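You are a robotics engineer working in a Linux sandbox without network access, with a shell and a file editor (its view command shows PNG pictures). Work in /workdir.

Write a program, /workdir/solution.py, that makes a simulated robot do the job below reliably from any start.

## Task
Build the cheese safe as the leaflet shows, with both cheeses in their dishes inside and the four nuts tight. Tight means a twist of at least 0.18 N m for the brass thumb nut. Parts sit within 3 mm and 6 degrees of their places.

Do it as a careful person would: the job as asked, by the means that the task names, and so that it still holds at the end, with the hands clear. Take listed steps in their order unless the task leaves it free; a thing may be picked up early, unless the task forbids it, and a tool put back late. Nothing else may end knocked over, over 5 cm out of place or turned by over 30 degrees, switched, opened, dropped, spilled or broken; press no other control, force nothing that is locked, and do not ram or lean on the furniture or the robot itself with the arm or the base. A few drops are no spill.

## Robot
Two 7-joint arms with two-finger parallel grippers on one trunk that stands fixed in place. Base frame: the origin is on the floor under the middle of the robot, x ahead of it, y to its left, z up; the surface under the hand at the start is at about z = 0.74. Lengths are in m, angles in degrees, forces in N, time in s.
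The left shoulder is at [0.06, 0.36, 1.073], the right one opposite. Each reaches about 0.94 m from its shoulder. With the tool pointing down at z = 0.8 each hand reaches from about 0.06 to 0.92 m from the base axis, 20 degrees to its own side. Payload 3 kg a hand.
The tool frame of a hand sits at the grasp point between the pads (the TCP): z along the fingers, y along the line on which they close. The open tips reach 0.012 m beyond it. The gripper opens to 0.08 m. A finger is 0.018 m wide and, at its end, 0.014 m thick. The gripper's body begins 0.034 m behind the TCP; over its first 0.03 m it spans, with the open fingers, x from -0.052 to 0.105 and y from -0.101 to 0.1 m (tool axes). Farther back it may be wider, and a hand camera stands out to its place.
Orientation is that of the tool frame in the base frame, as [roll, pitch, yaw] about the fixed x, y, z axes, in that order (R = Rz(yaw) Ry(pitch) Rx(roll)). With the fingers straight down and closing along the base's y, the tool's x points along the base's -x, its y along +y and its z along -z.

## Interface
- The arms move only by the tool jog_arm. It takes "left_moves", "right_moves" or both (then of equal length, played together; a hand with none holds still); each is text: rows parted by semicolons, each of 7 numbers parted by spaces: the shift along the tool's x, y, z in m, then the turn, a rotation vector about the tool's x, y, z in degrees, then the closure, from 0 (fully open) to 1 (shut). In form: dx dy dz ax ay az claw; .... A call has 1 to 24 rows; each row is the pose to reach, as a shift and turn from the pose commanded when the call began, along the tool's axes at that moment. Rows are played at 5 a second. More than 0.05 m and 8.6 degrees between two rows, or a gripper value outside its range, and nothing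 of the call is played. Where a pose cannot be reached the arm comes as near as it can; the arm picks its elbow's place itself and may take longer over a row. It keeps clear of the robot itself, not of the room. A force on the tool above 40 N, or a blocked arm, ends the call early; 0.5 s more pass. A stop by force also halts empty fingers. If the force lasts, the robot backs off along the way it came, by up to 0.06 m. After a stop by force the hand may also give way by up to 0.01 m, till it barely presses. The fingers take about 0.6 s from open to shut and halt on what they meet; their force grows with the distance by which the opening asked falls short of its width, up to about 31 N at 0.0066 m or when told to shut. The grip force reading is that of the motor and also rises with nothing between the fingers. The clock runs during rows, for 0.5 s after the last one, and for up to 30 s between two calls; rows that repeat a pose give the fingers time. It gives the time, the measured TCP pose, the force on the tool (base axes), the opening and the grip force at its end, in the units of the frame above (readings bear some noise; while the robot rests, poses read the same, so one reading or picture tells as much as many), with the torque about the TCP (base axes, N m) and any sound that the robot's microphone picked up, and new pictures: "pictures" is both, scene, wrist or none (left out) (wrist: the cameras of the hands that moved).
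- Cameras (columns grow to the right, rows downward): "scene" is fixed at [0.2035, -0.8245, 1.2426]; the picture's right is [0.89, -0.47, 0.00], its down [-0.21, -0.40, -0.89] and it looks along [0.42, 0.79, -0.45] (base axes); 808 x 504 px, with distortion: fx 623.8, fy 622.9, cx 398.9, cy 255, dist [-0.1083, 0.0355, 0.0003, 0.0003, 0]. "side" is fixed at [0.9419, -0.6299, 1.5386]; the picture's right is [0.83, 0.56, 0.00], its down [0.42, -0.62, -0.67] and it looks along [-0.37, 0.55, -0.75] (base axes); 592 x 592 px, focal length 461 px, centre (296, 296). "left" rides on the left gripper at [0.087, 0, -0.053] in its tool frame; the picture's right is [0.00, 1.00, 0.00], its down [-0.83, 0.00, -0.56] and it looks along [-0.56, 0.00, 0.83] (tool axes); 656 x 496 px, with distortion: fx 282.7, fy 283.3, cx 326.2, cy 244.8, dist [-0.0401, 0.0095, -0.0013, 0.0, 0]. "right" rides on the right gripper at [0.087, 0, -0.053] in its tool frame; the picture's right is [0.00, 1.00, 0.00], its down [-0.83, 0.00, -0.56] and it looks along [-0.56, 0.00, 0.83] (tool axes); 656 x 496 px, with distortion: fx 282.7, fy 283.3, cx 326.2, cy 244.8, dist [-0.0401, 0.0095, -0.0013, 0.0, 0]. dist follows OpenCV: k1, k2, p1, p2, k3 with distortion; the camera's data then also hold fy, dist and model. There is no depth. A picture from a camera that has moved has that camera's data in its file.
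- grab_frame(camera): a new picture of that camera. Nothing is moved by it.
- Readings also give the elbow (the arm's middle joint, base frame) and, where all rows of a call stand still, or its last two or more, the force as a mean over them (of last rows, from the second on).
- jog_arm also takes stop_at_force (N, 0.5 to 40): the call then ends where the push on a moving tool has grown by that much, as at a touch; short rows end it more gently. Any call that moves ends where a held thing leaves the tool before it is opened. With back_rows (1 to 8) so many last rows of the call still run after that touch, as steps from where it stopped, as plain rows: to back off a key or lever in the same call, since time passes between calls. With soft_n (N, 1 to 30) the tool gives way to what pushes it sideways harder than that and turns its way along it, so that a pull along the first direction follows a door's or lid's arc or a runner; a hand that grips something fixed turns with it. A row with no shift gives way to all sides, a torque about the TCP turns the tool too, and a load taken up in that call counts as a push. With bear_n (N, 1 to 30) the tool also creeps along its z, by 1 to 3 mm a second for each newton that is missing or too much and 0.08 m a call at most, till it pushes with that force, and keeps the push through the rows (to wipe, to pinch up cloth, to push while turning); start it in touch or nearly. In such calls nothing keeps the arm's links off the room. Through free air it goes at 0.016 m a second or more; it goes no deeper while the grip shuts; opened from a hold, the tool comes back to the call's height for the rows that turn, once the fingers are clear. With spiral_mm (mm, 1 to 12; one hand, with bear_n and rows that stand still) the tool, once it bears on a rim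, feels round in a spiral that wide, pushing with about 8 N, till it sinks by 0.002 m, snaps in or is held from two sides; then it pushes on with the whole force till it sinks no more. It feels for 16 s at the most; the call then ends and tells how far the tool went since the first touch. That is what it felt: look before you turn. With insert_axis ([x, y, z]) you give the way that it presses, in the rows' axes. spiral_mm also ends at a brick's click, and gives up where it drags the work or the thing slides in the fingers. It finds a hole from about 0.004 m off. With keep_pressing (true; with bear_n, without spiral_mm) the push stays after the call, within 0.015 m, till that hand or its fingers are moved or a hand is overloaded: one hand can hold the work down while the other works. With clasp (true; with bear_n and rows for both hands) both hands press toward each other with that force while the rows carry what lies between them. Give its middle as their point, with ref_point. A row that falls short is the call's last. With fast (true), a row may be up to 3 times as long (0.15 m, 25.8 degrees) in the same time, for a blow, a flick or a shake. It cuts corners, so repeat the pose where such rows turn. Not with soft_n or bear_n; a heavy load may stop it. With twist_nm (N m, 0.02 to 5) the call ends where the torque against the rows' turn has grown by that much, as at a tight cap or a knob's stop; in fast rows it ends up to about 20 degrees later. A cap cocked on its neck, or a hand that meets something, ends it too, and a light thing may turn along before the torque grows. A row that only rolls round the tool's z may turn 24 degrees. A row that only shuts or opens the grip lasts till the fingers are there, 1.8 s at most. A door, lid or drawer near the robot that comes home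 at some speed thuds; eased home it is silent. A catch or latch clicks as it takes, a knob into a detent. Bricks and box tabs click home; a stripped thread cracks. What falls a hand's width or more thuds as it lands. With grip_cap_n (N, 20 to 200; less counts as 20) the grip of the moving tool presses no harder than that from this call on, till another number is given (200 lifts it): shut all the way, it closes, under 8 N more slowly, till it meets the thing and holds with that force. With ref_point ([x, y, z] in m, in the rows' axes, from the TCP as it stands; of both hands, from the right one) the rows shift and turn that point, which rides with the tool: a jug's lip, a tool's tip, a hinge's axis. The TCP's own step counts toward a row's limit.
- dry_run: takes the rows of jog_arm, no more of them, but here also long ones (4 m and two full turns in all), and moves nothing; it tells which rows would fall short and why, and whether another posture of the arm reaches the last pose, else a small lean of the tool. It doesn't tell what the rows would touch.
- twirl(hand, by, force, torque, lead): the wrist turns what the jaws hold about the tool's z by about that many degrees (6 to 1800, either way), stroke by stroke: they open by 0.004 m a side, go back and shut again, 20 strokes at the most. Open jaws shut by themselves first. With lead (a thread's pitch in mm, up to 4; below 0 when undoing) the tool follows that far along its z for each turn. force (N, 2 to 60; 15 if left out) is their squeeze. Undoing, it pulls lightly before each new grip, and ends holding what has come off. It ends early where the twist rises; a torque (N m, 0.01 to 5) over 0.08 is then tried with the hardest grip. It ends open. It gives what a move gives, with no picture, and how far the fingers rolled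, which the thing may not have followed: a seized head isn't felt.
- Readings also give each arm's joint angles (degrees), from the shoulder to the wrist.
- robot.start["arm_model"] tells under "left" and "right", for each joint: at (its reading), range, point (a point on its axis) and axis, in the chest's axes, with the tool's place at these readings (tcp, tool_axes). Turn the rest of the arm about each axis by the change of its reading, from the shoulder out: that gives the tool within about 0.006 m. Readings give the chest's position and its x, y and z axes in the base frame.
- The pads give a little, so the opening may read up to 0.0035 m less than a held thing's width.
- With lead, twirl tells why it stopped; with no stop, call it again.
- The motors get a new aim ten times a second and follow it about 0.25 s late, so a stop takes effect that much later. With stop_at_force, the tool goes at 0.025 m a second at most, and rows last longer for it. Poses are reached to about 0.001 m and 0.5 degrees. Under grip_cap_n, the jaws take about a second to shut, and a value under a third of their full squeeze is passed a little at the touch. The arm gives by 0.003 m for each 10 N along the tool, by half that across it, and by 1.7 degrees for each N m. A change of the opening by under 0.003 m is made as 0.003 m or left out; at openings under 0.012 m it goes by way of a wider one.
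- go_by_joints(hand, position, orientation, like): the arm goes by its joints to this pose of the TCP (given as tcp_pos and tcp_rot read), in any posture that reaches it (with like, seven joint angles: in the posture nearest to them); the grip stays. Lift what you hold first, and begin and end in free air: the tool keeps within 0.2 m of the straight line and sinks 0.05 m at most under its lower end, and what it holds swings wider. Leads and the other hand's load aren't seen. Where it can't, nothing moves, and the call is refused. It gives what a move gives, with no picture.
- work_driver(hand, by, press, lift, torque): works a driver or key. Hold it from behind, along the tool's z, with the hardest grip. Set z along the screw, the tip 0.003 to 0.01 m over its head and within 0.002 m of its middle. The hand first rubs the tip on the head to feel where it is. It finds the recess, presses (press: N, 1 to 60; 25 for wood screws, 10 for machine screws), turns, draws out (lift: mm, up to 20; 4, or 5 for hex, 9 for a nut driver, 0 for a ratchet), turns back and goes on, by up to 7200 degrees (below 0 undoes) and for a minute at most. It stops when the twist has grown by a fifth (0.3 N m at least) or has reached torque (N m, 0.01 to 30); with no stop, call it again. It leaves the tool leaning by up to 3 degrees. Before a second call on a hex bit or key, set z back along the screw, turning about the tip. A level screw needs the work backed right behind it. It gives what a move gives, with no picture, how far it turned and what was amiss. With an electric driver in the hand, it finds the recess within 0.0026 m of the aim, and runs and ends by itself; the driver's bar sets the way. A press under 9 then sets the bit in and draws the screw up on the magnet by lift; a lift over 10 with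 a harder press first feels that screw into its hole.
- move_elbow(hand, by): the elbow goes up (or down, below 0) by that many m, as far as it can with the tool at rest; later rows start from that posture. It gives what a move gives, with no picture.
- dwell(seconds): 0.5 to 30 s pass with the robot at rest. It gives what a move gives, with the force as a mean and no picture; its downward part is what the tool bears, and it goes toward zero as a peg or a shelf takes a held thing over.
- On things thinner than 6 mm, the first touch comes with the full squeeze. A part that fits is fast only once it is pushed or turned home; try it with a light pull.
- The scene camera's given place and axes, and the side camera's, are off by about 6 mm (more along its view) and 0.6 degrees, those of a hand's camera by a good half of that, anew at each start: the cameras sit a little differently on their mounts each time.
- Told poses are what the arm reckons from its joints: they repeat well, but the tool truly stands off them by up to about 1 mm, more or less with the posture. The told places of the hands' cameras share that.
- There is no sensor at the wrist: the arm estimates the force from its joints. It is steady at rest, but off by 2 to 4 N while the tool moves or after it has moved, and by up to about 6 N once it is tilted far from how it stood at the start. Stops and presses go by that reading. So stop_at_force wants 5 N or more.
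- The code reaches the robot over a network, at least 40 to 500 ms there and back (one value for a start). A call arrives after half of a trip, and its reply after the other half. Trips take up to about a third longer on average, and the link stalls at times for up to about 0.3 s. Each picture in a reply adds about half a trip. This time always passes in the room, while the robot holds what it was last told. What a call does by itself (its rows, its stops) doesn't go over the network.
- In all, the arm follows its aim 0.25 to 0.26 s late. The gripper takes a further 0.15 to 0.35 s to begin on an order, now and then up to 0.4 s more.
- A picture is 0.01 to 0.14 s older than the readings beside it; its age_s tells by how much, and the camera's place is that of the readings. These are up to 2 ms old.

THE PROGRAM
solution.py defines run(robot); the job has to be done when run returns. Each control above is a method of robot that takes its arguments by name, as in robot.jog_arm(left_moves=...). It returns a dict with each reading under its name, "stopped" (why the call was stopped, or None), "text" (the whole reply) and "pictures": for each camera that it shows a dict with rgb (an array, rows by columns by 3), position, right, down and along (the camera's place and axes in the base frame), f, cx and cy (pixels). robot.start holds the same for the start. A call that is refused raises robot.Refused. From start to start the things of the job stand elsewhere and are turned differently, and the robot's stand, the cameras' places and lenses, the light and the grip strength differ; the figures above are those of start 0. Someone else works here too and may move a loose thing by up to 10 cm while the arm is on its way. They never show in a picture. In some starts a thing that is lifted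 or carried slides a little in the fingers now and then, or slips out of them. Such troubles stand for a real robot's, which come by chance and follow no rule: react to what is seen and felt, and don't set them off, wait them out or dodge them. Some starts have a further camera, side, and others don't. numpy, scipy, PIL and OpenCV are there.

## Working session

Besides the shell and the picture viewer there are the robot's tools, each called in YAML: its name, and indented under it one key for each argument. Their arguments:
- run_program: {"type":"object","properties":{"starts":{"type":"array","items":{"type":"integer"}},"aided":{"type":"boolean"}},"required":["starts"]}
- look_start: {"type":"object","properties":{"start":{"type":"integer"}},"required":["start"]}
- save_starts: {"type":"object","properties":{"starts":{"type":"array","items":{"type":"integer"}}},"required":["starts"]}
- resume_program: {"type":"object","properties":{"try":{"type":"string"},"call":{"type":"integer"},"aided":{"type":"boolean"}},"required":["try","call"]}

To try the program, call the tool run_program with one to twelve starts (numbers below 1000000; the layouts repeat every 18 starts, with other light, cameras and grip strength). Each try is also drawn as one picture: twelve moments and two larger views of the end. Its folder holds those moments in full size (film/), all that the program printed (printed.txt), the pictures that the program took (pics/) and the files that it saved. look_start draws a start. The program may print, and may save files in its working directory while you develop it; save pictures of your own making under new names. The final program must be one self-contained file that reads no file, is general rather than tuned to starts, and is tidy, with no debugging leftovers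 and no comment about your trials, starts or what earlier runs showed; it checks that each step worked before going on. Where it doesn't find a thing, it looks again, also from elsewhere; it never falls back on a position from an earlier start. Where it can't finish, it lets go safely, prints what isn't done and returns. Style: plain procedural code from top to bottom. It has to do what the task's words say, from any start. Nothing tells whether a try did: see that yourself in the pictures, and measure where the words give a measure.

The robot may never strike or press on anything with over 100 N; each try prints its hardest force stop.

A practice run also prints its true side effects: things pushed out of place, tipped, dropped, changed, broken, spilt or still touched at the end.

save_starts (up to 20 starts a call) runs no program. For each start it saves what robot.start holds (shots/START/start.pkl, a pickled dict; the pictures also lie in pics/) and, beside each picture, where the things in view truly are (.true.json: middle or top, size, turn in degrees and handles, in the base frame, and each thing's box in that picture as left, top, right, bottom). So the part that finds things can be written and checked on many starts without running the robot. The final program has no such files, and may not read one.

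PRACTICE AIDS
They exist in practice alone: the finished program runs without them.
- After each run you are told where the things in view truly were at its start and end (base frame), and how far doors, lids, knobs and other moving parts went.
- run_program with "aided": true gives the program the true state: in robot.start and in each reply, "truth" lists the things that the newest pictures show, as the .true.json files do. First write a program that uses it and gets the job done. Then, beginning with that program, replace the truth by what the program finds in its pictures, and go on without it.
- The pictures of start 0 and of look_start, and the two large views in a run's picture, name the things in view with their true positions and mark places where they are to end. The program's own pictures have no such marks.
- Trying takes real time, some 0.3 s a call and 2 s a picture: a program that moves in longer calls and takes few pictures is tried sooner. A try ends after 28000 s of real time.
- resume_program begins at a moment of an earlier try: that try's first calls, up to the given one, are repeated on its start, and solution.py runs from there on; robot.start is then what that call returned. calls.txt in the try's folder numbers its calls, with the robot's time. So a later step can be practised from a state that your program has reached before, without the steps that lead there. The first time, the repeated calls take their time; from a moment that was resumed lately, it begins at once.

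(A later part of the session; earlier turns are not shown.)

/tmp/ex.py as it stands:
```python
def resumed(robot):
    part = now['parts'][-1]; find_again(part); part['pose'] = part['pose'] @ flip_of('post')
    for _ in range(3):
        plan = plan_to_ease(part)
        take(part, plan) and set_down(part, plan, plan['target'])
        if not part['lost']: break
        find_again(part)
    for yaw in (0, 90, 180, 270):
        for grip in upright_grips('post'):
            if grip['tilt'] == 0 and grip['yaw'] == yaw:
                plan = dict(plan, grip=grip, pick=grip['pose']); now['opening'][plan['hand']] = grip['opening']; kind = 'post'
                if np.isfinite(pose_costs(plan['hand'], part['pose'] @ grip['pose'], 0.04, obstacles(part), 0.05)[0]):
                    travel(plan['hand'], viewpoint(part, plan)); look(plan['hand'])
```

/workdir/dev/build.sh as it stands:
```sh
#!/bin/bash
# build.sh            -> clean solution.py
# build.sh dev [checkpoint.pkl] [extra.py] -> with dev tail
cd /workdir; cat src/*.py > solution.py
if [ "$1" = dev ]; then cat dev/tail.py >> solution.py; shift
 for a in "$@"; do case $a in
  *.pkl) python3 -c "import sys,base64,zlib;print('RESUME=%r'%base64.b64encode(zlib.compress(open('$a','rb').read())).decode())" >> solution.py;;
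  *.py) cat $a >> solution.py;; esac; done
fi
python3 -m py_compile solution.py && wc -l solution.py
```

```bash
cd /workdir; cat src/h_handle.py
```

```text
# ---------------------------------------------------------------- keeping track of the safe

def safe_outline(eye):
    """The base and the posts on it."""
    posts = [moved(post_outline, inverse(now["base"]) @ part["pose"])(eye) for part in parts("post", True)]
    return np.vstack([base_outline(eye)] + posts)


def move_safe(motion):
    for part in parts(done=True):
        part["pose"] = motion @ part["pose"]
    now["base"] = motion @ now["base"]


def cores(group):
    """The parts' boxes, shrunk so that they don't hide their own outlines."""
    return [(frame, half - 0.0025) for frame, half in bodies(group)]


def find_safe(view, solids=()):
    """Measures the safe, first where it was last seen and then further around. Returns whether it was found."""
    roofs = parts("roof", True)
    shape, before = (roof_outline, roofs[0]["pose"]) if roofs else (safe_outline, now["base"])
    level = pose_of((*before[:2, 3], TABLE + ROOF_TOP * len(roofs)), yaw_of(before))
    for wide in (False, True):
        guess = scan_wide([view], shape, level, solids) if wide else level
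        motion = guess @ inverse(level)
        hiding = [(motion @ frame, half) for frame, half in cores(parts("nut" if roofs else None, True))] + list(solids)
        pose, share = fit([view], shape, scan_near([view], shape, guess, 0.008, 1, hiding),
                          (0.002, 0.002, 0.001, 0, 0, 1), (3, 2, 1.5), hiding)
        if share > 0.5:
            move_safe(pose @ inverse(before))
            if roofs:
                now["base"] = fit([view], tips_outline, now["base"], (0.0007, 0.0007, 0, 0, 0, 0.3), (3, 2, 1.5), hiding)[0]
            return True
    return False


def over_safe(hand, goal, height, aim=(-0.38, 0, 0.92), short=0.0):
    """The tool at this height, turned as at the goal, where its camera's aim falls this short of the safe's middle."""
    pose = raised(goal, height)
    eye, aim = apply(pose, now["mount"][hand][:3, 3]), pose[:3, :3] @ aim
    seen = eye + aim * (TABLE + DISH_FLOOR + CHEESE_HEIGHT - eye[2]) / aim[2]
    return within_reach(hand, shifted(pose, (now["base"][:3, 3] - seen + short * pose[:3, 0]) * (1, 1, 0)))


def inspect(hand, pose):
    """Measures the safe with the empty hand over it, turned as at the pose. Returns the view, or None."""
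    now["opening"][hand] = OPEN
    for height in (0.27, 0.36):
        before = now["base"]
        goal = over_safe(hand, tool_pose(pose[:3, 3], heading(pose)), TABLE + height)
        if gap(tool(hand), before) < 0.15:
            move(hand, within_reach(hand, raised(tool(hand), TABLE + 0.21), 0.003), goal, settle=1)
        else:
            travel(hand, goal)
        view = look(hand)
        if find_safe(view) and (height > 0.3 or gap(now["base"], before) < 0.03):
            return view
    return None


# ---------------------------------------------------------------- taking a part

HOVER, TOUCH, ATTEMPTS = 0.05, 8.0, 12


def lower(hand, goal, contacts=(), way=UP):
    """Goes down the way to the goal till it touches, slowly around the heights over it at which that may happen."""
    offset = (tool(hand) - goal)[:3, 3]
    path, height = [], offset @ way
    if np.linalg.norm(offset - height * way) > 0.01:
        return False
    while height > 0 or not path:
        slow = any(-0.006 < height - contact < 0.008 for contact in contacts)
        height = max(0.0, height - (0.002 if slow else 0.005))
        path.append(shifted(goal, height * way))
    return play({hand: path}, stop_at_force=TOUCH)


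def holding(hand, across):
    return abs(width(hand) - across + 0.001) < 0.003


def still_holding(plan):
    play({plan["hand"]: [tool(plan["hand"])] * 3})
    return holding(plan["hand"], plan["grip"]["width"])


def let_go(hand, opening):
    set_fingers(hand, opening)
    move(hand, within_reach(hand, shifted(tool(hand), 0.03 * UP), 0.003), stride=0.015)


def viewpoint(part, plan):
    """Where the hand stops to look before it takes the part. A panel shows best from a little aside."""
    hand, pick = plan["hand"], part["pose"] @ plan["pick"]
    aside = pick[:3, 1] * np.sign(pick[:3, 1] @ (now["shoulder"][hand] - pick[:3, 3]))
    poses = [shifted(pick, HOVER * UP + 0.025 * aside), shifted(pick, HOVER * UP)]
    roomy = clearances(hand, poses[:1], plan["grip"]["opening"], obstacles()).min() > 0.005
    return within_reach(hand, poses[0] if part["kind"] in FLAT and roomy else poses[1], 0.003)


def grasp(part, plan):
    """From the viewpoint, takes hold of the part and draws it up. Returns whether it came along."""
    kind, hand, grip, goal = part["kind"], plan["hand"], plan["grip"], part["pose"] @ plan["pick"]
    way = unit(UP - goal[2, 1] * goal[:3, 1])
    if move(hand, shifted(goal, 0.025 * way), settle=2) and lower(hand, goal, way=way):
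        set_fingers(hand, 0.0, grip_cap_n=20 if kind == "cheese" else 200)
        if (holding(hand, grip["width"]) and move(hand, shifted(goal, 0.03 * UP), stride=0.01)
                and move(hand, shifted(goal, LIFT[kind] * UP))):
            return True
        if still_holding(plan):
            lower(hand, goal)
    let_go(hand, grip["opening"])
    part["lost"] = True
    return False


def take(part, plan):
    """Looks at the part from close by and picks it up. Returns False if it isn't as planned, or didn't come along."""
    kind, hand, before = part["kind"], plan["hand"], part["pose"]
    now["opening"][hand] = plan["grip"]["opening"]
    now["tried"].append((hand, plan["grip"]["key"]))
    if not travel(hand, viewpoint(part, plan)):
        return False
    view = look(hand)
    pose, share = standing(kind, [view], before, obstacles(part), 0.003 if kind == "board" else 0.008)
    part["lost"] = share < (0.35 if kind == "board" else 0.45)
    if part["lost"]:
        return False
    part["pose"] = grooves_along_xy(view, pose) if kind == "post" and lean_of(pose) < 30 else pose
    return (part["pose"][:3, :3] * before[:3, :3]).sum(0).min() > 0.9 and grasp(part, plan)


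# ---------------------------------------------------------------- putting a part down

# The heights at which the parts first meet the safe as they come down.
ENTRY = {"cheese": DISH_RIM, "post": ROD_TOP, "panel": PLATE_TOP + POST_LENGTH, "board": PLATE_TOP + POST_LENGTH,
         "roof": ROD_TOP, "nut": ROD_TOP}


def load_of(kind, held):
    """Points around the held part's underside, in the tool's frame."""
    return apply(held, footprint(0.02) / 0.02 * (*HALVES[kind], 0) - HEIGHTS[kind] * UP)


def in_hand(view, kind, held):
    """The pose of the held part in the tool's frame. It may have slid or swung between the pads."""
    frame, outline, turn = view["tool"], moved(OUTLINES[kind], held), 0 if kind in ROUND else 0.5
    swings = [frame @ turned(y=pitch) for pitch in (range(-12, 13) if kind in FLAT else range(-9, 10, 3))]
    slides = np.array(list(itertools.product(np.arange(-8, 9), [0], np.arange(-3, 11)))) @ frame[:3, :3].T / 1000
    near, far = (fit([view], outline, guess, (0.002, 0.0005, 0.002, turn, 2, turn), (6, 3, 2, 1.5))
                 for guess in (frame, scan([view], outline, swings, slides, spread=2)))
    return inverse(frame) @ (far if far[1] > near[1] + 0.15 else near)[0] @ held


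def bring_down(hand, goal, contacts, feel):
    """Lowers the held part. With feel, the hand searches around where it meets a rim. Returns whether it got down."""
    aim = goal
    for _ in range(3):
        lower(hand, shifted(aim, -0.001 * UP), contacts)
        if tool(hand)[2, 3] - goal[2, 3] < 0.003:
            return True
        if not feel or gap(tool(hand), goal) > 0.005 or width(hand) < 0.002:
            break
        play({hand: [tool(hand)] * 2}, bear_n=8, spiral_mm=4, insert_axis=(-tool(hand)[2, :3]).tolist())
        aim = shifted(goal, (tool(hand) - goal)[:3, 3] * (1, 1, 0))
    return False


def set_down(part, plan, target):
    """Carries the held part to the target, or as near as it gets, and lets go. Returns whether it stands there."""
    kind, hand = part["kind"], plan["hand"]
    above = within_reach(hand, shifted(target @ inverse(plan["held"]), LIFT[kind] * UP), 0.003)
    if holding(hand, plan["grip"]["width"]) and (travel(hand, above, load_of(kind, plan["held"])) or still_holding(plan)):
        plan["held"] = in_hand(look(hand), kind, plan["held"])
        goal = target @ inverse(plan["held"])
        move(hand, shifted(goal, (LIFT[kind] - 0.02) * UP), settle=1)
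        if still_holding(plan):
            below = shifted(tool(hand), (goal - tool(hand))[2, 3] * UP)
            bring_down(hand, goal if gap(goal, below) < 0.005 else below, (0.002, 0.025), kind in FLAT)
    pose = tool(hand) @ plan["held"]
    part["lost"] = distance(pose, target) > 0.003 or lean_of(target) > 10 or not still_holding(plan)
    part["pose"] = pose if part["lost"] else target
    let_go(hand, plan["grip"]["opening"])
    return not part["lost"]


def corner_first(seat, held, entry):
    """Tool poses that bring one lower corner of a panel into its groove, then swing the other one in."""
    end = np.sign(held[0, 0])
    corner = pose_of((end * PANEL_HALF, 0, -PANEL_HEIGHT))
    steps = ((-0.003, 0.012, 4), (-0.003, -0.006, 4), (0.002, -0.006, 4), (0.002, -0.008, 0), (0, -0.02, 0))
    return [seat @ corner @ nudge((end * out, 0, entry + height, 0, end * np.radians(pitch), 0))
            @ inverse(corner) @ inverse(held) for out, height, pitch in steps]


def insert(kind, hand, seat, held, feel):
    """Lowers the held part into its seat. Returns whether it got all the way down."""
    goal, entry = seat @ inverse(held), TABLE + ENTRY[kind] + HEIGHTS[kind] - seat[2, 3]
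    way = corner_first(seat, held, entry) if kind in FLAT else [shifted(goal, (entry + 0.012) * UP)]
    if not move(hand, raised(way[0], tool(hand)[2, 3]), way[0], settle=1):
        return False
    if way[1:] and not move(hand, *way[1:], stride=0.002, stop_at_force=TOUCH):
        return False
    return bring_down(hand, goal, (entry, 0.004), feel)


def watch_pose(kind, hand, above, held):
    """Where the hand stops to see the safe and its load. A panel's lower corner shows best against a cheese."""
    if kind in FLAT:
        corner = apply(held, (np.sign(held[0, 0]) * PANEL_HALF, 0, -PANEL_HEIGHT))
        return over_safe(hand, above, 0.0, corner - now["mount"][hand][:3, 3], 0.048)
    return above if kind == "roof" else over_safe(hand, above, TABLE + 0.26 * (kind == "nut"))


def put(part, plan, seat):
    """Brings the held part to a seat, given in the base's frame. Returns whether it went in."""
    kind, hand = part["kind"], plan["hand"]
    rise = max(ROD_TOP, ROOF_TOP + HANDLE_HEIGHT * (kind == "nut")) + HEIGHTS[kind] - seat[2, 3] + 0.025
    for attempt in range(3):
        above = shifted(now["base"] @ seat @ inverse(plan["held"]), rise * UP)
        watch = watch_pose(kind, hand, above, plan["held"])
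        if attempt:
            arrived = move(hand, raised(tool(hand), above[2, 3]), stride=0.01) and move(hand, watch, settle=1)
        else:
            arrived = travel(hand, watch, load_of(kind, plan["held"]))
        if arrived:
            view = look(hand)
            plan["held"] = in_hand(view, kind, plan["held"])
            if ((kind == "roof" or find_safe(view, body(kind, tool(hand) @ plan["held"])))
                    and insert(kind, hand, now["base"] @ seat, plan["held"], attempt > 0 and kind not in ("cheese", *FLAT))
                    and holding(hand, plan["grip"]["width"])):
                return True
        if not still_holding(plan):
            return False
    move(hand, raised(tool(hand), above[2, 3]), stride=0.01)
    return False


def to_seat(part, plan):
    """Picks the part up and puts it into the plan's seat, or else back to where it was."""
    seat = inverse(now["base"]) @ plan["target"]
    if take(part, plan):
        origin = part["pose"] @ plan["pick"] @ plan["held"]
        if put(part, plan, seat):
            let_go(plan["hand"], plan["grip"]["opening"])
            part["pose"] = now["base"] @ seat
        else:
            set_down(part, plan, origin)


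def seat_of(kind, pose):
    """The free seat that a part at this pose is in, or None."""
    for seat in free_seats(kind):
        turn = wrap(yaw_of(pose) - yaw_of(seat), SYMMETRY[kind])
        if gap(pose, seat) < 0.003 and distance(pose, seat) < 0.004 and lean_of(pose) < 6 and abs(turn) < 8:
            return seat
    return None


def sits(part):
    """If the part should be in a seat, looks whether it is. Then it counts as done."""
    kind, hand, seat = part["kind"], nearest_hand(part["pose"]), seat_of(part["kind"], part["pose"])
    if seat is None:
        return False
    part["pose"], part["done"] = seat, True
    view, solids = inspect(hand, tool(hand)), cores(parts(done=True))
    part["done"] = False
    if view is not None:
        doubt = (0.002 * (kind not in FLAT), 0.002, 0.002, 0, 0, 2 * (kind not in ROUND))
        pose, share = fit([view], OUTLINES[kind], part["pose"], doubt, (6, 3, 2, 1.5), solids)
        pose = grooves_along_xy(view, pose) if kind == "post" else pose
        part["done"] = share > 0.3 and seat_of(kind, pose) is not None
        part["pose"] = part["pose"] if part["done"] else pose
    return part["done"]


def plan_to_ease(part, keep_clear=()):
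    """A plan that leaves the part where it is easier to take: upright if that can be done, or else lying."""
    kind = part["kind"]
    if kind in FLAT:
        return plan_for(part, [home for home in empty_homes(part) if gap(home, part["pose"]) > 0.01], grips(kind))
    slants = [slant for slant in (0, 90, 180) if abs(slant - lean_of(part["pose"]) + 45) < 90]
    plans = (plan_for(part, resting_poses(part, slant, keep_clear), grips(kind)) for slant in slants)
    return next((plan for plan in plans if plan), None)


def fit_part(part):
    """Takes a part to a free seat, by way of the table if need be. Returns whether it sits there."""
    kind, now["tried"] = part["kind"], []
    for attempt in itertools.count():
        if part["lost"] and not find_again(part):
            return False
        if sits(part) or attempt == ATTEMPTS:
            return part["done"]
        if kind == "roof":
            inspect(min(HANDS, key=lambda hand: gap(rest_pose(hand), part["pose"])), tool_pose(UP, 0))
        if plan := plan_for(part, free_seats(kind), upright_grips(kind)):
            to_seat(part, plan)
        elif not (plan := plan_to_ease(part)):
            return False
        elif take(part, plan):
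            set_down(part, plan, plan["target"])


# ---------------------------------------------------------------- making room

def set_aside(part, keep_clear=()):
    """Moves a part to a free place on the table. Returns whether it got there."""
    now["tried"] = []
    for _ in range(ATTEMPTS):
        plan = plan_to_ease(part, keep_clear)
        if plan and take(part, plan) and set_down(part, plan, plan["target"]):
            return True
        if not plan or part["lost"] and not find_again(part):
            break
    return False


def slide_base(place):
    """Slides the base toward the place by the rims of its dishes, where these meet."""
    pinches = [tool_pose((0, 0, DISH_FLOOR + 0.0135 + 0.002 * (tilt != 0)), yaw, tilt)
               for yaw in (90, 270) for tilt in TILTS[:5]]
    options = []
    for hand in HANDS:
        poses = [now["base"] @ pinch for pinch in pinches]
        costs = (pose_costs(hand, poses, 0.03, obstacles(), 0.1)
                 + pose_costs(hand, [place @ pinch for pinch in pinches], 0.03, now["fixtures"] + bodies(parts()), 0.1))
        options += [(cost, hand, pinch) for cost, pinch in zip(costs, pinches)]
    cost, hand, pinch = min(options, key=lambda option: option[0])
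    if not np.isfinite(cost) or inspect(hand, now["base"] @ pinch) is None:
        return
    goal = now["base"] @ pinch
    now["opening"][hand] = 0.03
    if move(hand, within_reach(hand, raised(goal, TABLE + 0.2)), shifted(goal, 0.025 * UP), settle=1) and lower(hand, goal):
        set_fingers(hand, 0.0, grip_cap_n=200)
        if holding(hand, 0.01):
            move(hand, shifted(goal, (place - now["base"])[:3, 3] * (1, 1, 0)), stride=0.01, stop_at_force=25)
            move_safe(pose_of((tool(hand) - goal)[:3, 3] * (1, 1, 0)))
    let_go(hand, 0.03)
    inspect(hand, tool(hand))


def arrange():
    """Brings the base within easy reach of both hands, and moves parts that are in its way or would be shut in."""
    place = shifted(now["base"], best_shift())
    for _ in range(4):
        shift = (place - now["base"])[:3, 3]
        if gap(place, now["base"]) > 0.012 and all(set_aside(part, swept(shift)) for part in in_the_way(shift)):
            slide_base(place)
    for part in parts("roof") + parts("nut"):
        if trouble_beside(now["base"], ways_to_take(part)) > AWKWARD:
            set_aside(part)


# ---------------------------------------------------------------- tightening a nut

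TWIST = 0.3


def tighten(nut):
    """Screws down a nut that sits on its rod. Returns whether it is down, and so tight that it would hardly turn."""
    corner = CORNERS[np.argmin(np.linalg.norm(apply(now["base"], CORNERS) - nut["pose"][:3, 3], axis=1))]
    top = nut["pose"][:3, 3] - GRIP_DEPTH["nut"] * UP
    poses = {hand: tool_pose(top, bearing(hand, top) - 45 * SIDE[hand]) for hand in HANDS}
    hand = min(HANDS, key=lambda hand: 3 * gap(tool(hand), nut["pose"]) + pose_costs(hand, poses[hand], 0.045, [], 0.05)[0])
    if gap(tool(hand), now["base"]) > 0.15 and inspect(hand, poses[hand]) is None:
        return False
    goal = shifted(poses[hand], (apply(now["base"], corner) - top) * (1, 1, 0))
    now["opening"][hand], tight = 0.045, False
    if move(hand, shifted(goal, 0.04 * UP), shifted(goal, 0.02 * UP), settle=1) and lower(hand, goal):
        for _ in range(5):
            now["reply"] = now["robot"].twirl(hand=hand, by=1800, lead=1000 * NUT_PITCH, torque=TWIST, force=30)
            tight = "twist" in (now["reply"]["stopped"] or "") and abs(now["reply"]["fingers rolled"]) < 45
            if now["reply"]["stopped"] or tool(hand)[2, 3] < TABLE + ROOF_TOP + 0.0125:
                break
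    let_go(hand, 0.045)
    view = inspect(hand, tool(hand))
    if view is None:
        return False
    down = now["base"] @ pose_of(corner + (ROOF_TOP + NUT_HEIGHT) * UP)
    pose, share = fit([view], nut_outline, scan([view], nut_outline, [down], np.arange(-2, 12)[:, None] * 0.001 * UP),
                      (0.0007, 0.0007, 0.002, 0, 0, 0), (3, 2, 1.5))
    nut["pose"] = shifted(down, (pose - down)[2, 3] * UP)
    return tight and share > 0.4 and (pose - down)[2, 3] < 0.002
```

```bash
cd /workdir; cat src/i_lost.py src/z_run.py; cat dev/tail.py
```

```text
# ---------------------------------------------------------------- finding a part that lies anyhow

def wire(kind):
    """Points on a part's edges, from its middle: place, direction, and the normals of the two faces that meet there."""
    (x, y), half, edges = HALVES[kind], HEIGHTS[kind] / 2 * UP, []
    if kind in ROUND:
        corners, spacing = ring(np.zeros(3), x, ANY, 12)[:, :3], 0.7 * x
    else:
        corners, spacing = np.array([(x, y, 0), (-x, y, 0), (-x, -y, 0), (x, -y, 0)]), max(2 * x, HEIGHTS[kind]) / 6
    outs = np.cross(unit(np.roll(corners, -1, 0) - corners), UP)
    for start, end, out, before in zip(corners, np.roll(corners, -1, 0), outs, np.roll(outs, 1, 0)):
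        edges += [(start + half, end + half, out, UP), (start - half, end - half, out, -UP),
                  (start - half, start + half, out, before)]
    return np.vstack([edge(*line, round(np.linalg.norm(line[1] - line[0]) / spacing)) for line in edges])


def kinship(kind, colours):
    """1 where the colour may be that of the part."""
    if kind in ("post", "panel", "roof"):
        return greenness(colours)
    blue = colours[..., 2] / (colours[..., 1] + 1)
    glint = (kind == "nut") & (colours[..., 1] > 235)
    return np.maximum(glint, np.clip(({"nut": 0.58, "cheese": 0.65, "board": 0.74}[kind] - blue) / 0.08, 0, 1))


def clues(view, kind, solids, blur):
    """Maps of the view: its edges, by their direction, the part's colour and the depth of what is known to be there."""
    eye, (rows, columns) = eye_of(view), view["rgb"].shape[:2]
    lens = np.vstack([np.c_[np.diag(view["focal"]), view["centre"]], UP])
    pixels = np.mgrid[0.5:columns:2, 0.5:rows:2].T
    rays = cv2.undistortPoints(pixels.reshape(-1, 1, 2), lens, np.array(view["dist"])).reshape(pixels.shape)
    depth = first_hit(eye[:3, 3], apply(eye, np.dstack([rays, np.ones(rays.shape[:2])])), view["solids"] + solids, 0.002)
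    colour = kinship(kind, view["rgb"])
    cosine, sine, power = edge_directions(view["rgb"])
    weight = ndimage.maximum_filter(colour, 5) * (power / ndimage.maximum_filter(power, 3)) ** 3
    maps = [ndimage.gaussian_filter(weight * values, blur) * 2 * blur for values in (cosine, sine)]
    maps += [ndimage.gaussian_filter(colour, blur / 2), depth.repeat(2, 0).repeat(2, 1)]
    return dict(view, rgb=np.dstack(maps).astype(np.float32))


def relief(solids):
    """The heights of the boxes over the workspace."""
    grid = grid_over(WORKSPACE)
    return TABLE + 100 * np.maximum(0, 1 - first_hit(np.array([0.6, 0, TABLE + 100]), grid, solids, -0.002))


def heights_over(ground, kind, poses):
    """How high the points of the part's wire are over the ground, with its middle at each of the poses."""
    points = apply_each(poses, wire(kind)[:, :3])
    return points[..., 2] - look_up(ground, points)


def evidence(maps, ground, kind, poses):
    """How well the part, with its middle at each of the poses, agrees with the maps and rests on the ground."""
    rim, heights = wire(kind).astype(np.float32), heights_over(ground, kind, poses)
    inner = rim[::3, :3] * (0.9 if kind == "panel" else 0.7)
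    total = -0.5 * np.clip(-heights / 0.02, 0, 1).mean(1) - np.clip(heights.min(1) - 0.01, 0, 0.05)
    for view in maps:
        local = (inverse(eye_of(view)) @ poses).astype(np.float32)
        turn = local[:, :3, :3].transpose(0, 2, 1)
        places = np.vstack([rim[:, :3], inner]) @ turn + local[:, None, :3, 3]
        pixels, inside = project(view, np.eye(4), places)
        cosine, sine, colour, depth = sample(view, pixels).transpose(2, 0, 1)
        shown = inside & (places[..., 2] < depth)
        total += 0.15 * ((colour - 1) * shown)[:, len(rim):].mean(1)
        places, cosine, sine, shown = (values[:, :len(rim)] for values in (places, cosine, sine, shown))
        along, one, other = (rim[:, at:at + 3] @ turn for at in (3, 6, 9))
        u, v = (along[..., :2] * places[..., 2:] - places[..., :2] * along[..., 2:]).transpose(2, 0, 1)
        agreement = np.tanh(np.maximum(0, cosine * (u * u - v * v) - sine * 2 * u * v) / (u * u + v * v + 1e-9))
        contour = (one * places).sum(-1) * (other * places).sum(-1) < 0
        total += ((agreement - 0.3) * (contour & shown)).mean(1)
    return total


def guesses(kind, last, ground, count, dice):
    """Poses in which a part may have come to rest: as it was or on any face, level or leaning, on whatever is there."""
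    faces = Rotation.create_group("O").as_matrix()[dice.integers(24, size=count)]
    as_it_was = dice.random(count) < 0.4
    faces[as_it_was] = last[:3, :3]
    yaws = dice.normal(size=count) * np.where(as_it_was, 0.3, 9)
    leans = dice.normal(size=(count, 3)) * dice.choice([0, 0, 0.1, 0.4], (count, 1))
    poses = np.tile(np.eye(4), (count, 1, 1))
    poses[:, :3, :3] = (Rotation.from_rotvec(leans) * Rotation.from_euler("z", yaws)).as_matrix() @ faces
    poses[:, :2, 3] = last[:2, 3] + dice.normal(size=(count, 2)) * dice.choice([0.012, 0.05, 0.1, 0.18], (count, 1))
    rests = np.quantile(heights_over(ground, kind, poses), [0, 0.1], axis=1)[dice.integers(2, size=count), range(count)]
    poses[:, 2, 3] = dice.normal(size=count) * dice.choice([0, 0.015], count) - rests
    return poses


def best_distinct(poses, scores, count):
    """The best poses, no two of them at about the same place."""
    order = np.argsort(-scores)
    first = np.unique(np.round(poses[order, :3, 3] / 0.008), axis=0, return_index=True)[1]
    return poses[order[np.sort(first)[:count]]]


def hunt(kind, views, last, solids):
    """Likely poses of a part that was lost near its last pose: many guesses, of which the best are bettered by trial."""
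    dice, size, ground = np.random.default_rng(0), size_of(kind), relief(solids)
    batches = [guesses(kind, last @ middle_of(kind), ground, 5000, dice) for _ in range(40)]
    for blur, count in ((4, 2000), (2.2, 300), (1.2, 40)):
        maps = [clues(view, kind, solids, blur) for view in views]
        poses = best_distinct(np.vstack(batches), np.hstack([evidence(maps, ground, kind, b) for b in batches]), count)
        scores = evidence(maps, ground, kind, poses)
        for _ in range(80):
            steps = dice.normal(size=(len(poses), 6)) * (dice.random((len(poses), 6)) < 0.4) * 0.0012 * blur
            trials = poses.copy()
            trials[:, :3, :3] = poses[:, :3, :3] @ Rotation.from_rotvec(1.5 * steps[:, 3:] / size).as_matrix()
            trials[:, :3, 3] += (poses[:, :3, :3] @ steps[:, :3, None])[..., 0]
            tried = evidence(maps, ground, kind, trials)
            poses[tried > scores], scores = trials[tried > scores], np.maximum(tried, scores)
        batches = [poses]
    return best_distinct(poses, scores, 12) @ inverse(middle_of(kind))


def top_up(kind, pose, last):
    """Of a part's two ends, takes for the top the one that lies higher, or further from where it fell."""
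    return max((pose, pose @ flip_of(kind)), key=lambda end: end[2, 3] + 0.5 * gap(end, last))


def levelled(kind, pose):
    """A round part at the same place, standing and on its side; a nut also the other way round."""
    middle = pose_of((pose @ middle_of(kind))[:3, 3], np.degrees(np.arctan2(pose[1, 2], pose[0, 2])))
    return [middle @ turned(y=slant) @ inverse(middle_of(kind)) for slant in range(0, 360 if kind == "nut" else 180, 90)]


def best_fit(kind, views, poses, solids):
    """The best of the free fits that start from these poses, and its merit. What hardly shows counts for less."""
    shape, best = OUTLINES[kind], (None, 0.0)
    if kind in ROUND:
        poses = poses + [level for pose in poses for level in levelled(kind, pose)]
    for pose in poses:
        pose = handle_along_x(views, pose) if kind == "roof" else pose
        pose, share = fit(views, shape, pose, (0.004, 0.004, 0.004, 6, 6, 6 * (kind not in ROUND)), (6, 3, 2, 1.5), solids)
        shown = sum(len(seen_outline(view, eye_of(view), shape, pose, solids)[0]) for view in views)
        merit = share * min(1.0, shown / (1.3 * len(shape(np.ones(3)))))
        best = (pose, merit) if merit > best[1] else best
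    return best


def empty_homes(part):
    """Where parts of its shape stood at the start, and no other one stands now."""
    alike = [other for other in parts() if HALVES[other["kind"]] == HALVES[part["kind"]]]
    return [other["home"] for other in alike
            if all(gap(other["home"], third["pose"]) > 0.02 for third in alike if third is not part)]


def locate(part, views):
    """Where the views show a lost part, or None. It may well have fallen into a seat, or back to where it was."""
    kind, last, solids = part["kind"], part["pose"], obstacles(part)
    places = [standing(kind, views, pose, solids, 0.012)[0] for pose in [last] + empty_homes(part) + free_seats(kind)
              if gap(pose, last) < 0.15]
    places += search(kind, views, 3, solids=solids) if kind in TOPS else []
    fits = [best_fit(kind, views, places, solids)]
    if fits[0][1] < 0.75:
        fits.append(best_fit(kind, views, [top_up(kind, pose, last) for pose in hunt(kind, views, last, solids)], solids))
    pose, merit = max(fits, key=lambda result: result[1])
    return pose if merit > 0.55 else None


def look_over(hand, centre):
    """Three views of a place, from all around it."""
    views, now["opening"][hand] = [], OPEN
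    for turn in (0, 115, -115):
        pose = tool_pose((*centre[:2], TRAVEL_HEIGHT), bearing(hand, centre) + (turn - 45) * SIDE[hand])
        travel(hand, within_reach(hand, off_the_walls(pose @ pose_of((0.03, 0, 0))), 0.02))
        views.append(look(hand))
    return views


def find_again(part):
    """Looks for a lost part from around its last place, then from the lookouts, and at last from around where it is."""
    lookouts = [(0, 1), (2, 3, 4)]
    for _ in range(3):
        centre = part["pose"] @ middle_of(part["kind"])
        views = look_over(nearest_hand(centre), centre[:3, 3])
        if gap(centre, now["base"]) < 0.15:
            find_safe(views[-1])
        pose = locate(part, views)
        while pose is None and lookouts:
            views += [view for index in lookouts.pop(0) for view in look_around(index)]
            pose = locate(part, views)
        if pose is None:
            return False
        part["pose"], part["lost"] = pose, False
        if gap(pose, centre) < 0.13:
            break
    return True


# ---------------------------------------------------------------- the job

STEPS = {"cheese": "cheeses", "post": "corner posts", "board": "back board", "panel": "gauze panels", "roof": "roof",
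         "nut": "thumb nuts"}


def begin(robot):
    start = robot.start
    now.update(robot=robot, reply=start, opening={hand: OPEN for hand in HANDS}, parts=[], fixtures=[], tried=[])
    now["ends"] = {hand: NEAREST_END for hand in HANDS}
    now["balance"] = {hand: np.ones(3, np.float32) for hand in HANDS}
    now["shoulder"] = {hand: np.add(start["arm_model"][hand]["point"][0], start["chest position"]) for hand in HANDS}
    now["mount"] = {hand: inverse(tool(hand)) @ camera_pose(start["pictures"][hand]) for hand in HANDS}


def build():
    """Follows the leaflet's steps. A part that fails gets a second turn after the others. Returns what is left undone."""
    for kind in STEPS:
        for part in parts(kind) * 2:
            if not part["done"] and fit_part(part) and kind == "nut":
                tighten(part)
        if parts(kind, False):
            return [name for kind, name in STEPS.items() if parts(kind, False)]
    loose = [nut for nut in parts("nut") if not any(tighten(nut) for _ in range(5))]
    return ["tightening %d of the thumb nuts" % len(loose)] if loose else []


def run(robot):
    begin(robot)
    if survey(robot.start):
        arrange()
        undone = build()
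    else:
        undone = list(STEPS.values())
    for hand in HANDS:
        rest(hand)
    print("Not done: " + ", ".join(undone) if undone else "The cheese safe is built.")


# ===== dev tail =====
import pickle, copy, sys, time as _time
np.set_printoptions(precision=1, suppress=True, linewidth=200)
DEV = {'n': 0, 'views': 0, 'grasp': (0, None)}
def say(*a): print('[%d]' % DEV['n'], *a, file=DEV.setdefault('log', None) or DEV.__setitem__('log', open('log.txt', 'w', buffering=1)) or DEV['log'])
def event(*a): say('EVENT', *a); DEV.setdefault('events', []).append('[%d] ' % DEV['n'] + ' '.join(map(str, a)))
class Spy:
    def __init__(s, r): s._r = r; s.start = r.start; s.Refused = r.Refused
    def __getattr__(s, name):
        f = getattr(s._r, name)
        def g(**k):
            DEV['n'] += 1
            r = f(**k)
            if r.get('truth'): DEV['truth'] = r['truth']
            if 'grip_cap_n' in k: DEV['grasp'] = (r['time'], DEV.get('kind'))
            st = r.get('stopped')
            if st:
                if 'left the tool' in st or 'left the' in st: event('SLIP', DEV['grasp'][1], '%.1fs' % (r['time'] - DEV['grasp'][0]), [np.array(r[h + '_tcp_pos']) * 1e3 for h in HANDS if h + '_moves' in k]); say(st)
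                elif 'as much as was asked' in st or 'twist' in st: say(name, 'stop:', st[:70], {q: r[q] for q in ('fingers rolled',) if q in r})
                else: event(name, 'STOPPED', st[:150])
            extra = [l for l in r['text'].split('\n') if not l.startswith(('time', 'left_', 'right_', 'chest', 'stops so', 'stopped', 'truth')) and 'joints allow a turn' not in l[:40]]
            if name == 'go_by_joints': say('STRAIGHTEN', k['hand'], np.round(now['reply'][k['hand'] + '_joint angles']), np.round(r[k['hand'] + '_joint angles']))
            if any('leant' in l for l in extra): event(extra)
            for h in HANDS:
                if h + '_moves' in k or k.get('hand') == h:
                    open('track.txt', 'a').write('%d %s %s t=%.1f p %s rot %s w %.1f F %s elbow %s q %s\n' % (DEV['n'], sys._getframe(2).f_code.co_name, h[0], r['time'], np.array(r[h + '_tcp_pos']) * 1e3, np.array(r[h + '_tcp_rot']), r[h + '_gripper_width'] * 1e3, np.array(r[h + '_ft_force']), np.round(np.array(r[h + '_elbow']) * 1e3).astype(int), np.round(r[h + '_joint angles']).astype(int)))
            if extra and name != 'grab_frame': say(name, extra[:4].__repr__()[:300])
            return r
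        return g
def state():
    return copy.deepcopy({k: v for k, v in now.items() if k not in ('robot', 'reply', 'margin')})
_look = look
def look(name):
    v = _look(name); DEV['views'] += 1
    d = dict(v); d['rgb'] = v['rgb'].astype(np.float16); d['now'] = state(); d['call'] = DEV['n']; d['truth'] = DEV.get('truth')
    f = sys._getframe(1)
    if f.f_code.co_name in ('inspect', 'look_over'): f = f.f_back
    d['caller'] = f.f_code.co_name; L = f.f_locals
    d['locals'] = copy.deepcopy({k: L[k] for k in ('kind', 'held', 'seat', 'part', 'plan', 'target') if k in L})
    pickle.dump(d, open('v%03d.pkl' % DEV['n'], 'wb'))
    return v
_fit = fit
def fit(views, shape, pose, doubt, *a, **k):
    p, q = _fit(views, shape, pose, doubt, *a, **k)
    if (len(views) == 1 or k.get('calibrate')) and sys._getframe(1).f_code.co_name != 'best_fit':
        d = inverse(pose) @ p
        say('   fit %s/%s share %.2f d %s rot %s at %s' % (sys._getframe(1).f_code.co_name, getattr(shape, '__name__', ''), q, d[:3, 3] * 1e3, Rotation.from_matrix(d[:3, :3]).as_rotvec(degrees=True), p[:3, 3] * 1e3))
    return p, q
def checkpoint(label=''):
    d = state(); d['margin'] = now.get('margin'); d['n'] = DEV['n']
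    if d['margin'] is not None: d['margin'] = d['margin'].astype(np.float16)
    pickle.dump(d, open('cp%03d.pkl' % DEV['n'], 'wb')); say('CHECKPOINT %s t=%.0f' % (label, now['reply']['time']))
def watch(name, before=None, after=None):
    f = globals().get(name)
    if f is None: return
    def g(*a, **k):
        if before: before(*a, **k)
        r = f(*a, **k)
        if after: after(r, *a, **k)
        return r
    g.__name__ = name; globals()[name] = g
for _n in ('fit_part', 'set_aside', 'tighten'): watch(_n, lambda part, *a, _n=_n, **k: (DEV.update(kind=part['kind']), checkpoint(_n + ' ' + part['kind'])), lambda r, part, *a, _n=_n, **k: r or (say if _n == 'tighten' else event)(_n, part['kind'], 'FAILED'))
watch('arrange', lambda: checkpoint('arrange'))
watch('slide_base', lambda s: (DEV.update(kind='base'), say('slide', (s - now['base'])[:3, 3] * 1e3)))
watch('take', lambda part, p: say('  plan', part['kind'], p['hand'], p['grip']['yaw'], p['grip']['tilt'], p['grip']['key'], round(p['cost'], 1), 'tool tilt %.0f -> %.0f' % (tilt_of(part['pose'] @ p['pick']), tilt_of(p['target'] @ p['grip']['pose'])), 'target', p['target'][:3, 3] * 1e3, 'lean %.0f' % lean_of(p['target'])))
watch('plan_to_ease', None, lambda p, part, *a: event('ease', part['kind'], 'lean %.0f' % lean_of(part['pose']), p and '-> %.0f cost %.1f' % (lean_of(p['target']), p['cost'])))
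watch('best_fit', None, lambda r, *a: say('  best_fit %.2f' % r[1]))
watch('grasp', None, lambda r, part, plan: r or event('grasp failed', part['kind']))
watch('find_again', lambda part, *a: (event('find_again', part['kind'], part['pose'][:3, 3] * 1e3), checkpoint('find_again')), lambda r, part, *a: event('  ->', r, (part['pose'] @ middle_of(part['kind']))[:3, 3] * 1e3, 'lean %.0f' % lean_of(part['pose']), [(t['centre'], t['tilt']) for t in [true_near(part['kind'], part['pose'][:3, 3])] if t]))
watch('insert', None, lambda r, kind, hand, seat, held, feel: (say if r else event)('  insert', kind, r, (tool(hand) - seat @ inverse(held))[:3, 3] * 1e3, force(hand)))
watch('set_down', lambda part, *a: say('set_down', part['kind']), lambda r, part, plan, t: say('  set_down', r, (tool(plan['hand']) @ plan['held'] - t)[:3, 3] * 1e3))
TRUE = {'cheese': 'cured', 'post': 'post', 'panel': 'gauze', 'board': 'board', 'roof': 'roof', 'nut': 'nut', 'base': 'safe base'}
def true_near(kind, p):
    ts = [t for t in DEV.get('truth') or [] if TRUE[kind] in t['name']]
    return min(ts, key=lambda t: np.linalg.norm(t['centre'] - p), default=None)
def middle(kind): return np.array([0, 0, 0.008 if kind == 'roof' else -HEIGHTS[kind] / 2])
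def after_in_hand(h, view, kind, held):
    c = apply(view['tool'] @ h, middle(kind)); t = true_near(kind, c)
    if t:
        true = apply(inverse(view['tool']), t['centre']); e = (apply(h, middle(kind)) - true) * 1e3; s = (true - apply(held, middle(kind))) * 1e3
        (event if np.linalg.norm(s) > 3 or np.linalg.norm(e) > 2.5 else say)('  in_hand', kind, 'err', e, 'slid', s, 'tilt', t['tilt'], 'fitted %.1f' % lean_of(view['tool'] @ h))
watch('in_hand', None, after_in_hand)
def after_sits(r, part):
    if not r:
        if DEV['n'] > DEV['sits']: event('not sits', part['kind'])
        return
    k = part['kind']; b = true_near('base', now['base'][:3, 3]); t = true_near(k, apply(part['pose'], middle(k)))
    if b and t:
        B = pose_of((*b['centre'][:2], TABLE), yaw_of(now['base'])); e = min([(t['centre'] - apply(B @ s, middle(k))) * 1e3 for s in seats(k) + [pose_of((0, 0, 0), 180) @ q for q in seats(k)]], key=np.linalg.norm)
        (event if np.linalg.norm(e) > 2.5 else say)('  true seat err', k, e, 'yaw %.0f' % wrap(t['yaw'] - yaw_of(part['pose']), 360 if k == 'post' else 90), 'tilt', t['tilt'], 'base err', (now['base'] - B)[:2, 3] * 1e3)
watch('sits', lambda part: DEV.update(sits=DEV['n']), after_sits)
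watch('find_safe', None, lambda r, *a: r or event('safe not found'))
watch('scan_wide', lambda *a: event('scan_wide'))
def restore(robot, d):
    DEV['n'] = d.pop('n'); now.update(d); now['robot'] = robot; now['reply'] = robot.start; now.setdefault('tried', [])
    for p in now['parts']: p.setdefault('lost', False); p.setdefault('home', p['pose'])
def resumed(robot):
    print(build())
    for hand in HANDS: rest(hand)
_run = run
def run(robot):
    robot = Spy(robot); t0 = _time.process_time()
    try:
        if 'RESUME' in globals():
            import base64, zlib
            restore(robot, pickle.loads(zlib.decompress(base64.b64decode(RESUME)))); resumed(robot)
        else:
            _run(robot)
    except Exception:
        import traceback; event('CRASH', traceback.format_exc()[-500:])
    finally:
        print('\n'.join(e[:170] for e in DEV.get('events', [])[:DEV.get('show', 16)]))
        print('END t=%.0f calls %d views %d cpu %.0f' % (now['reply']['time'], DEV['n'], DEV['views'], _time.process_time() - t0))
```

```bash
cd /workdir; ls runs/025_start214 runs/024_start214 | head -80; tail -30 runs/025_start214/log.txt | cut -c1-220; cat dev/off.py; cat dev/mkdrop.py; cat dev/dropper.py dev/notwirl.py
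```

```text
runs/024_start214:
calls.txt
cp188.pkl
cp220.pkl
film
film.png
log.txt
pics
printed.txt
solution.py
track.txt
v190.pkl
v192.pkl
v195.pkl
v197.pkl
v199.pkl
v202.pkl
v207.pkl
v214.pkl
v222.pkl
v224.pkl
v227.pkl
v230.pkl
v238.pkl
v247.pkl
v254.pkl
v261.pkl

runs/025_start214:
calls.txt
cp220.pkl
cp242.pkl
cp267.pkl
cp290.pkl
film
film.png
log.txt
pics
printed.txt
solution.py
track.txt
v222.pkl
v224.pkl
v227.pkl
v229.pkl
v236.pkl
v244.pkl
v246.pkl
v251.pkl
v254.pkl
v261.pkl
v269.pkl
v271.pkl
v274.pkl
v277.pkl
v284.pkl
v292.pkl
v294.pkl
v297.pkl
[236]    fit <genexpr>/<lambda> share 0.78 d [-0.3  0.1 -0. ] rot [ 0.1  0.2 -0. ] at [ 750.7 -487.2  884.7]
[236]    fit <genexpr>/<lambda> share 0.78 d [-0.3  0.1 -0. ] rot [ 0.1  0.2 -0. ] at [ 750.7 -487.2  884.7]
[242]   set_down False [ 0.3 -0.2 28. ]
[242] EVENT find_again post [ 760.9 -480.8  751.2]
[242] CHECKPOINT find_again t=566
[248] STRAIGHTEN right [ 23.  26. -41.  89.  18.  71.  62.] [-5. 22. -7. 90.  2. 69. 71.]
[251]   best_fit 0.95
[251] EVENT   -> True [ 720.  -510.4  751. ] lean 90 []
[251] EVENT ease post lean 90 -> 90 cost 4.8
[251]   plan post right 90 90 (90, 22) 4.8 tool tilt 1 -> 0 target [ 780.7 -480.9  752. ] lean 90
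[254]    fit standing/<lambda> share 0.90 d [0.1 0.4 0. ] rot [ 0.  0. -0.] at [ 760.9 -480.9  750.7]
[259] set_down post
[261]    fit <genexpr>/<lambda> share 0.79 d [-0.9  0.   0.6] rot [ 0.  -0.   0.1] at [ 710.5 -530.8  886.5]
[261]    fit <genexpr>/<lambda> share 0.75 d [ 0.8  0.  -1. ] rot [-0.  -2.6  0. ] at [ 710.8 -530.6  886.2]
[267]   set_down False [ 0.3 -0.5 28.8]
[267] EVENT find_again post [ 781.1 -481.3  751.2]
[267] CHECKPOINT find_again t=619
[274]   best_fit 0.90
[274] EVENT   -> True [ 739.7 -510.4  752.2] lean 90 []
[274] EVENT ease post lean 90 -> 90 cost 5.6
[274]   plan post right 90 90 (90, 22) 5.6 tool tilt 0 -> 0 target [ 760.8 -541.2  752. ] lean 90
[277]    fit standing/<lambda> share 0.79 d [-0.1 -0.7  0. ] rot [ 0.   0.  -0.2] at [ 780.5 -482.3  752. ]
[282] set_down post
[284]    fit <genexpr>/<lambda> share 0.83 d [-1.7  0.1  1.2] rot [ 0.1  0.2 -0. ] at [ 690.6 -590.6  886.2]
[284]    fit <genexpr>/<lambda> share 0.52 d [0.9 0.1 0.3] rot [-0.  -0.7  0. ] at [ 690.  -590.9  887.2]
[290]   set_down False [-0.7 -0.4 28.4]
[290] EVENT find_again post [ 760.1 -541.9  751.2]
[290] CHECKPOINT find_again t=669
[297]   best_fit 0.91
[297] EVENT   -> True [ 718.9 -571.2  751. ] lean 90 []
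import sys,glob,pickle,numpy as np,cv2,time
np.set_printoptions(precision=4,suppress=True,linewidth=170)
for f in sorted(glob.glob('/workdir/src/*.py')): exec(compile(open(f).read(),f,'exec'),globals())
def load(f):
    d=pickle.load(open(f,'rb'))
    for v in d['views']+d['cal']['left']+d['cal']['right']: v['rgb']=v['rgb'].astype(np.float32)
    now['mount']=dict(d['mount']); now['shoulder']=d['shoulder']; return d
def tr(truth,name): return [t for t in truth if name in t['name']]
def draw(view,shape,pose,solids=(),scale=2,im=None,reach=1.5):
    if im is None: im=cv2.resize((255*(np.clip(view['rgb'][:,:,::-1],0,255)/255.)**0.75).astype(np.uint8),None,fx=scale,fy=scale,interpolation=cv2.INTER_CUBIC)
    eye=eye_of(view); pts,pix,nn,ok=match_edges(view,eye,shape,pose,reach,solids); uv=project(view,eye,apply(pose,pts))[0]
    for a,b,o in zip(uv,pix,ok):
        cv2.circle(im,tuple(np.round((a+.5)*scale-.5).astype(int)),1,(0,255,0) if o and np.linalg.norm(a-b)<.8 else (0,0,255),-1)
    return im
def calib(d):
    t=tr(d['truth'],'base')[0]; b=pose_of((*t['centre'][:2],TABLE),t['yaw'])
    for h in HANDS:
        m0=now['mount'][h].copy()
        p,q=fit(d['cal'][h],base_outline,b,(.01,.01,0,0,0,3),(12,8,5,3,2,1.5),calibrate=True)
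        d['cal_'+h]=(p,q,(now['mount'][h]-m0)[:3,3]*1e3)
    return p
def lv(f):
    """loads a logged view and the state that went with it"""
    v=pickle.load(open(f,'rb')); v['rgb']=v['rgb'].astype(np.float32); now.update(v['now']); L=v['locals']
    if 'part' in L:
        same=[p for p in now['parts'] if np.allclose(p['pose'],L['part']['pose'])]
        if same: L['part']=same[0]
    return v
def sheet(ims,nc,f='/workdir/dev/v.png'):
    H=max(i.shape[0] for i in ims); W=max(i.shape[1] for i in ims)
    ims=[cv2.copyMakeBorder(i,0,H-i.shape[0],0,W-i.shape[1],0) for i in ims]
    while len(ims)%nc: ims.append(np.zeros_like(ims[0]))
    cv2.imwrite(f,np.vstack([np.hstack(ims[i:i+nc]) for i in range(0,len(ims),nc)]))
def crop(im,v,p,r,scale=2):
    c=((project(v,eye_of(v),np.array(p)[None])[0][0]+.5)*scale).astype(int); r=np.broadcast_to(r,2)*scale
    im=cv2.copyMakeBorder(im,r[1],r[1],r[0],r[0],0); c=np.clip(c,0,[im.shape[1]-2*r[0],im.shape[0]-2*r[1]]); return im[c[1]:c[1]+2*r[1],c[0]:c[0]+2*r[0]]
# mkdrop.py runs/021_startS/dropNNN_kind.pkl [extra code] -> builds a solution that resumes there with the part lost
import sys,pickle,glob,os,subprocess,numpy as np
f=sys.argv[1]; d=pickle.load(open(f,'rb')); D=os.path.dirname(f); n=os.path.basename(f)[4:7]
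cp=pickle.load(open(D+'/cp%s.pkl'%n,'rb'))
homes=[v for v in (pickle.load(open(g,'rb')) for g in sorted(glob.glob(D+'/v0[34]*.pkl'))) if v['now']['parts']][0]['now']['parts']
p=d['part']; p['lost']=True; cp['parts'].append(p)
for k in set(h['kind'] for h in homes):
    hs=[h['pose'] for h in homes if h['kind']==k]; ps=[q for q in cp['parts'] if q['kind']==k]
    for q in sorted(ps,key=lambda q:min(np.linalg.norm(q['pose']-h) for h in hs)):
        i=int(np.argmin([np.linalg.norm((q['pose']-h)[:2,3]) for h in hs])); q['home']=hs.pop(i)
pickle.dump(cp,open('/tmp/cp.pkl','wb'))
open('/tmp/ex.py','w').write('''
def resumed(robot):
    DEV['show'] = 30; part = now['parts'][-1]
    %s
    print(fit_part(part))
''' % (sys.argv[2] if sys.argv[2:] else 'pass'))
subprocess.run(['dev/build.sh','dev','/tmp/cp.pkl','/tmp/ex.py'])
print(D, [l for l in open(D+'/calls.txt') if 'jog' in l and int(l.split()[0].strip('.:'))<=int(n)][-1][:40])

# ===== synthetic slips: DROP = function(kind, count) -> seconds after the grasp or None =====
class Dropper:
    def __init__(s, r): s._r = r; s.start = r.start; s.Refused = r.Refused; s.due = None; s.t = r.start['time']; s.count = {}; s.last = r.start
    def __getattr__(s, name):
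        f = getattr(s._r, name)
        def g(**k):
            r = s.jog(**k) if name == 'jog_arm' else f(**k)
            if 'time' in r: s.t = r['time']; s.last = r
            return r
        return g
    def jog(s, **k):
        hs = [h for h in HANDS if h + '_moves' in k]; h = hs[0]; rows = [x.split() for x in k[h + '_moves'].split(';')]
        if s.due and s.due[0] == h and float(rows[-1][6]) < 0.99: s.due = None
        if s.due and s.due[0] == h and len(hs) == 1 and 'stop_at_force' not in k and 'bear_n' not in k and s.due[1] < s.t + 0.2 * len(rows) + 0.3:
            i = int(np.clip((s.due[1] - s.t - 0.3) / 0.2, 0, len(rows) - 1)); s.due = None
            rows = (rows + [list(rows[-1]) for _ in range(3)])[:i + 3]
            for x in rows[i:]: x[6] = '%.4f' % max(0, 1 - (s.last[h + '_gripper_width'] + 0.007) / OPEN)
            s._r.jog_arm(**{h + '_moves': ';'.join(map(' '.join, rows))}); DEV['n'] += 1
            r = dict(s._r.jog_arm(**{h + '_moves': '0 0 0 0 0 0 1'})); r['stopped'] = 'FAKE: the held thing left the tool'
            return r
        r = s._r.jog_arm(**k)
        if 'grip_cap_n' in k and r[h + '_gripper_width'] > 0.003 and DEV.get('kind') != 'base':
            kind = DEV.get('kind'); s.count[kind] = s.count.get(kind, 0) + 1; t = DROP(kind, s.count[kind])
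            if t is not None: s.due = (h, r['time'] + t)
        return r
_run2 = run
def run(robot):
    global RNG
    RNG = np.random.default_rng(int(robot.start['pictures'].get('left', {'rgb': np.zeros(1)})['rgb'].sum()) if robot.start.get('pictures') else 1)
    _run2(Dropper(robot))
def tighten(nut): return True
```

```bash
cd /workdir; cp /tmp/ex.py dev/ex_flip.py; dev/build.sh dev runs/024_start214/cp220.pkl dev/ex_flip.py; sed -n 215,222p runs/024_start214/calls.txt | cut -c1-100
```

```text
2038 solution.py
215 502.5 s jog_arm
216 507.5 s jog_arm
217 510.2 s jog_arm
218 511.9 s jog_arm
219 513.4 s jog_arm
220 517.5 s jog_arm
221 517.9 s grab_frame
222 522.6 s jog_arm
```

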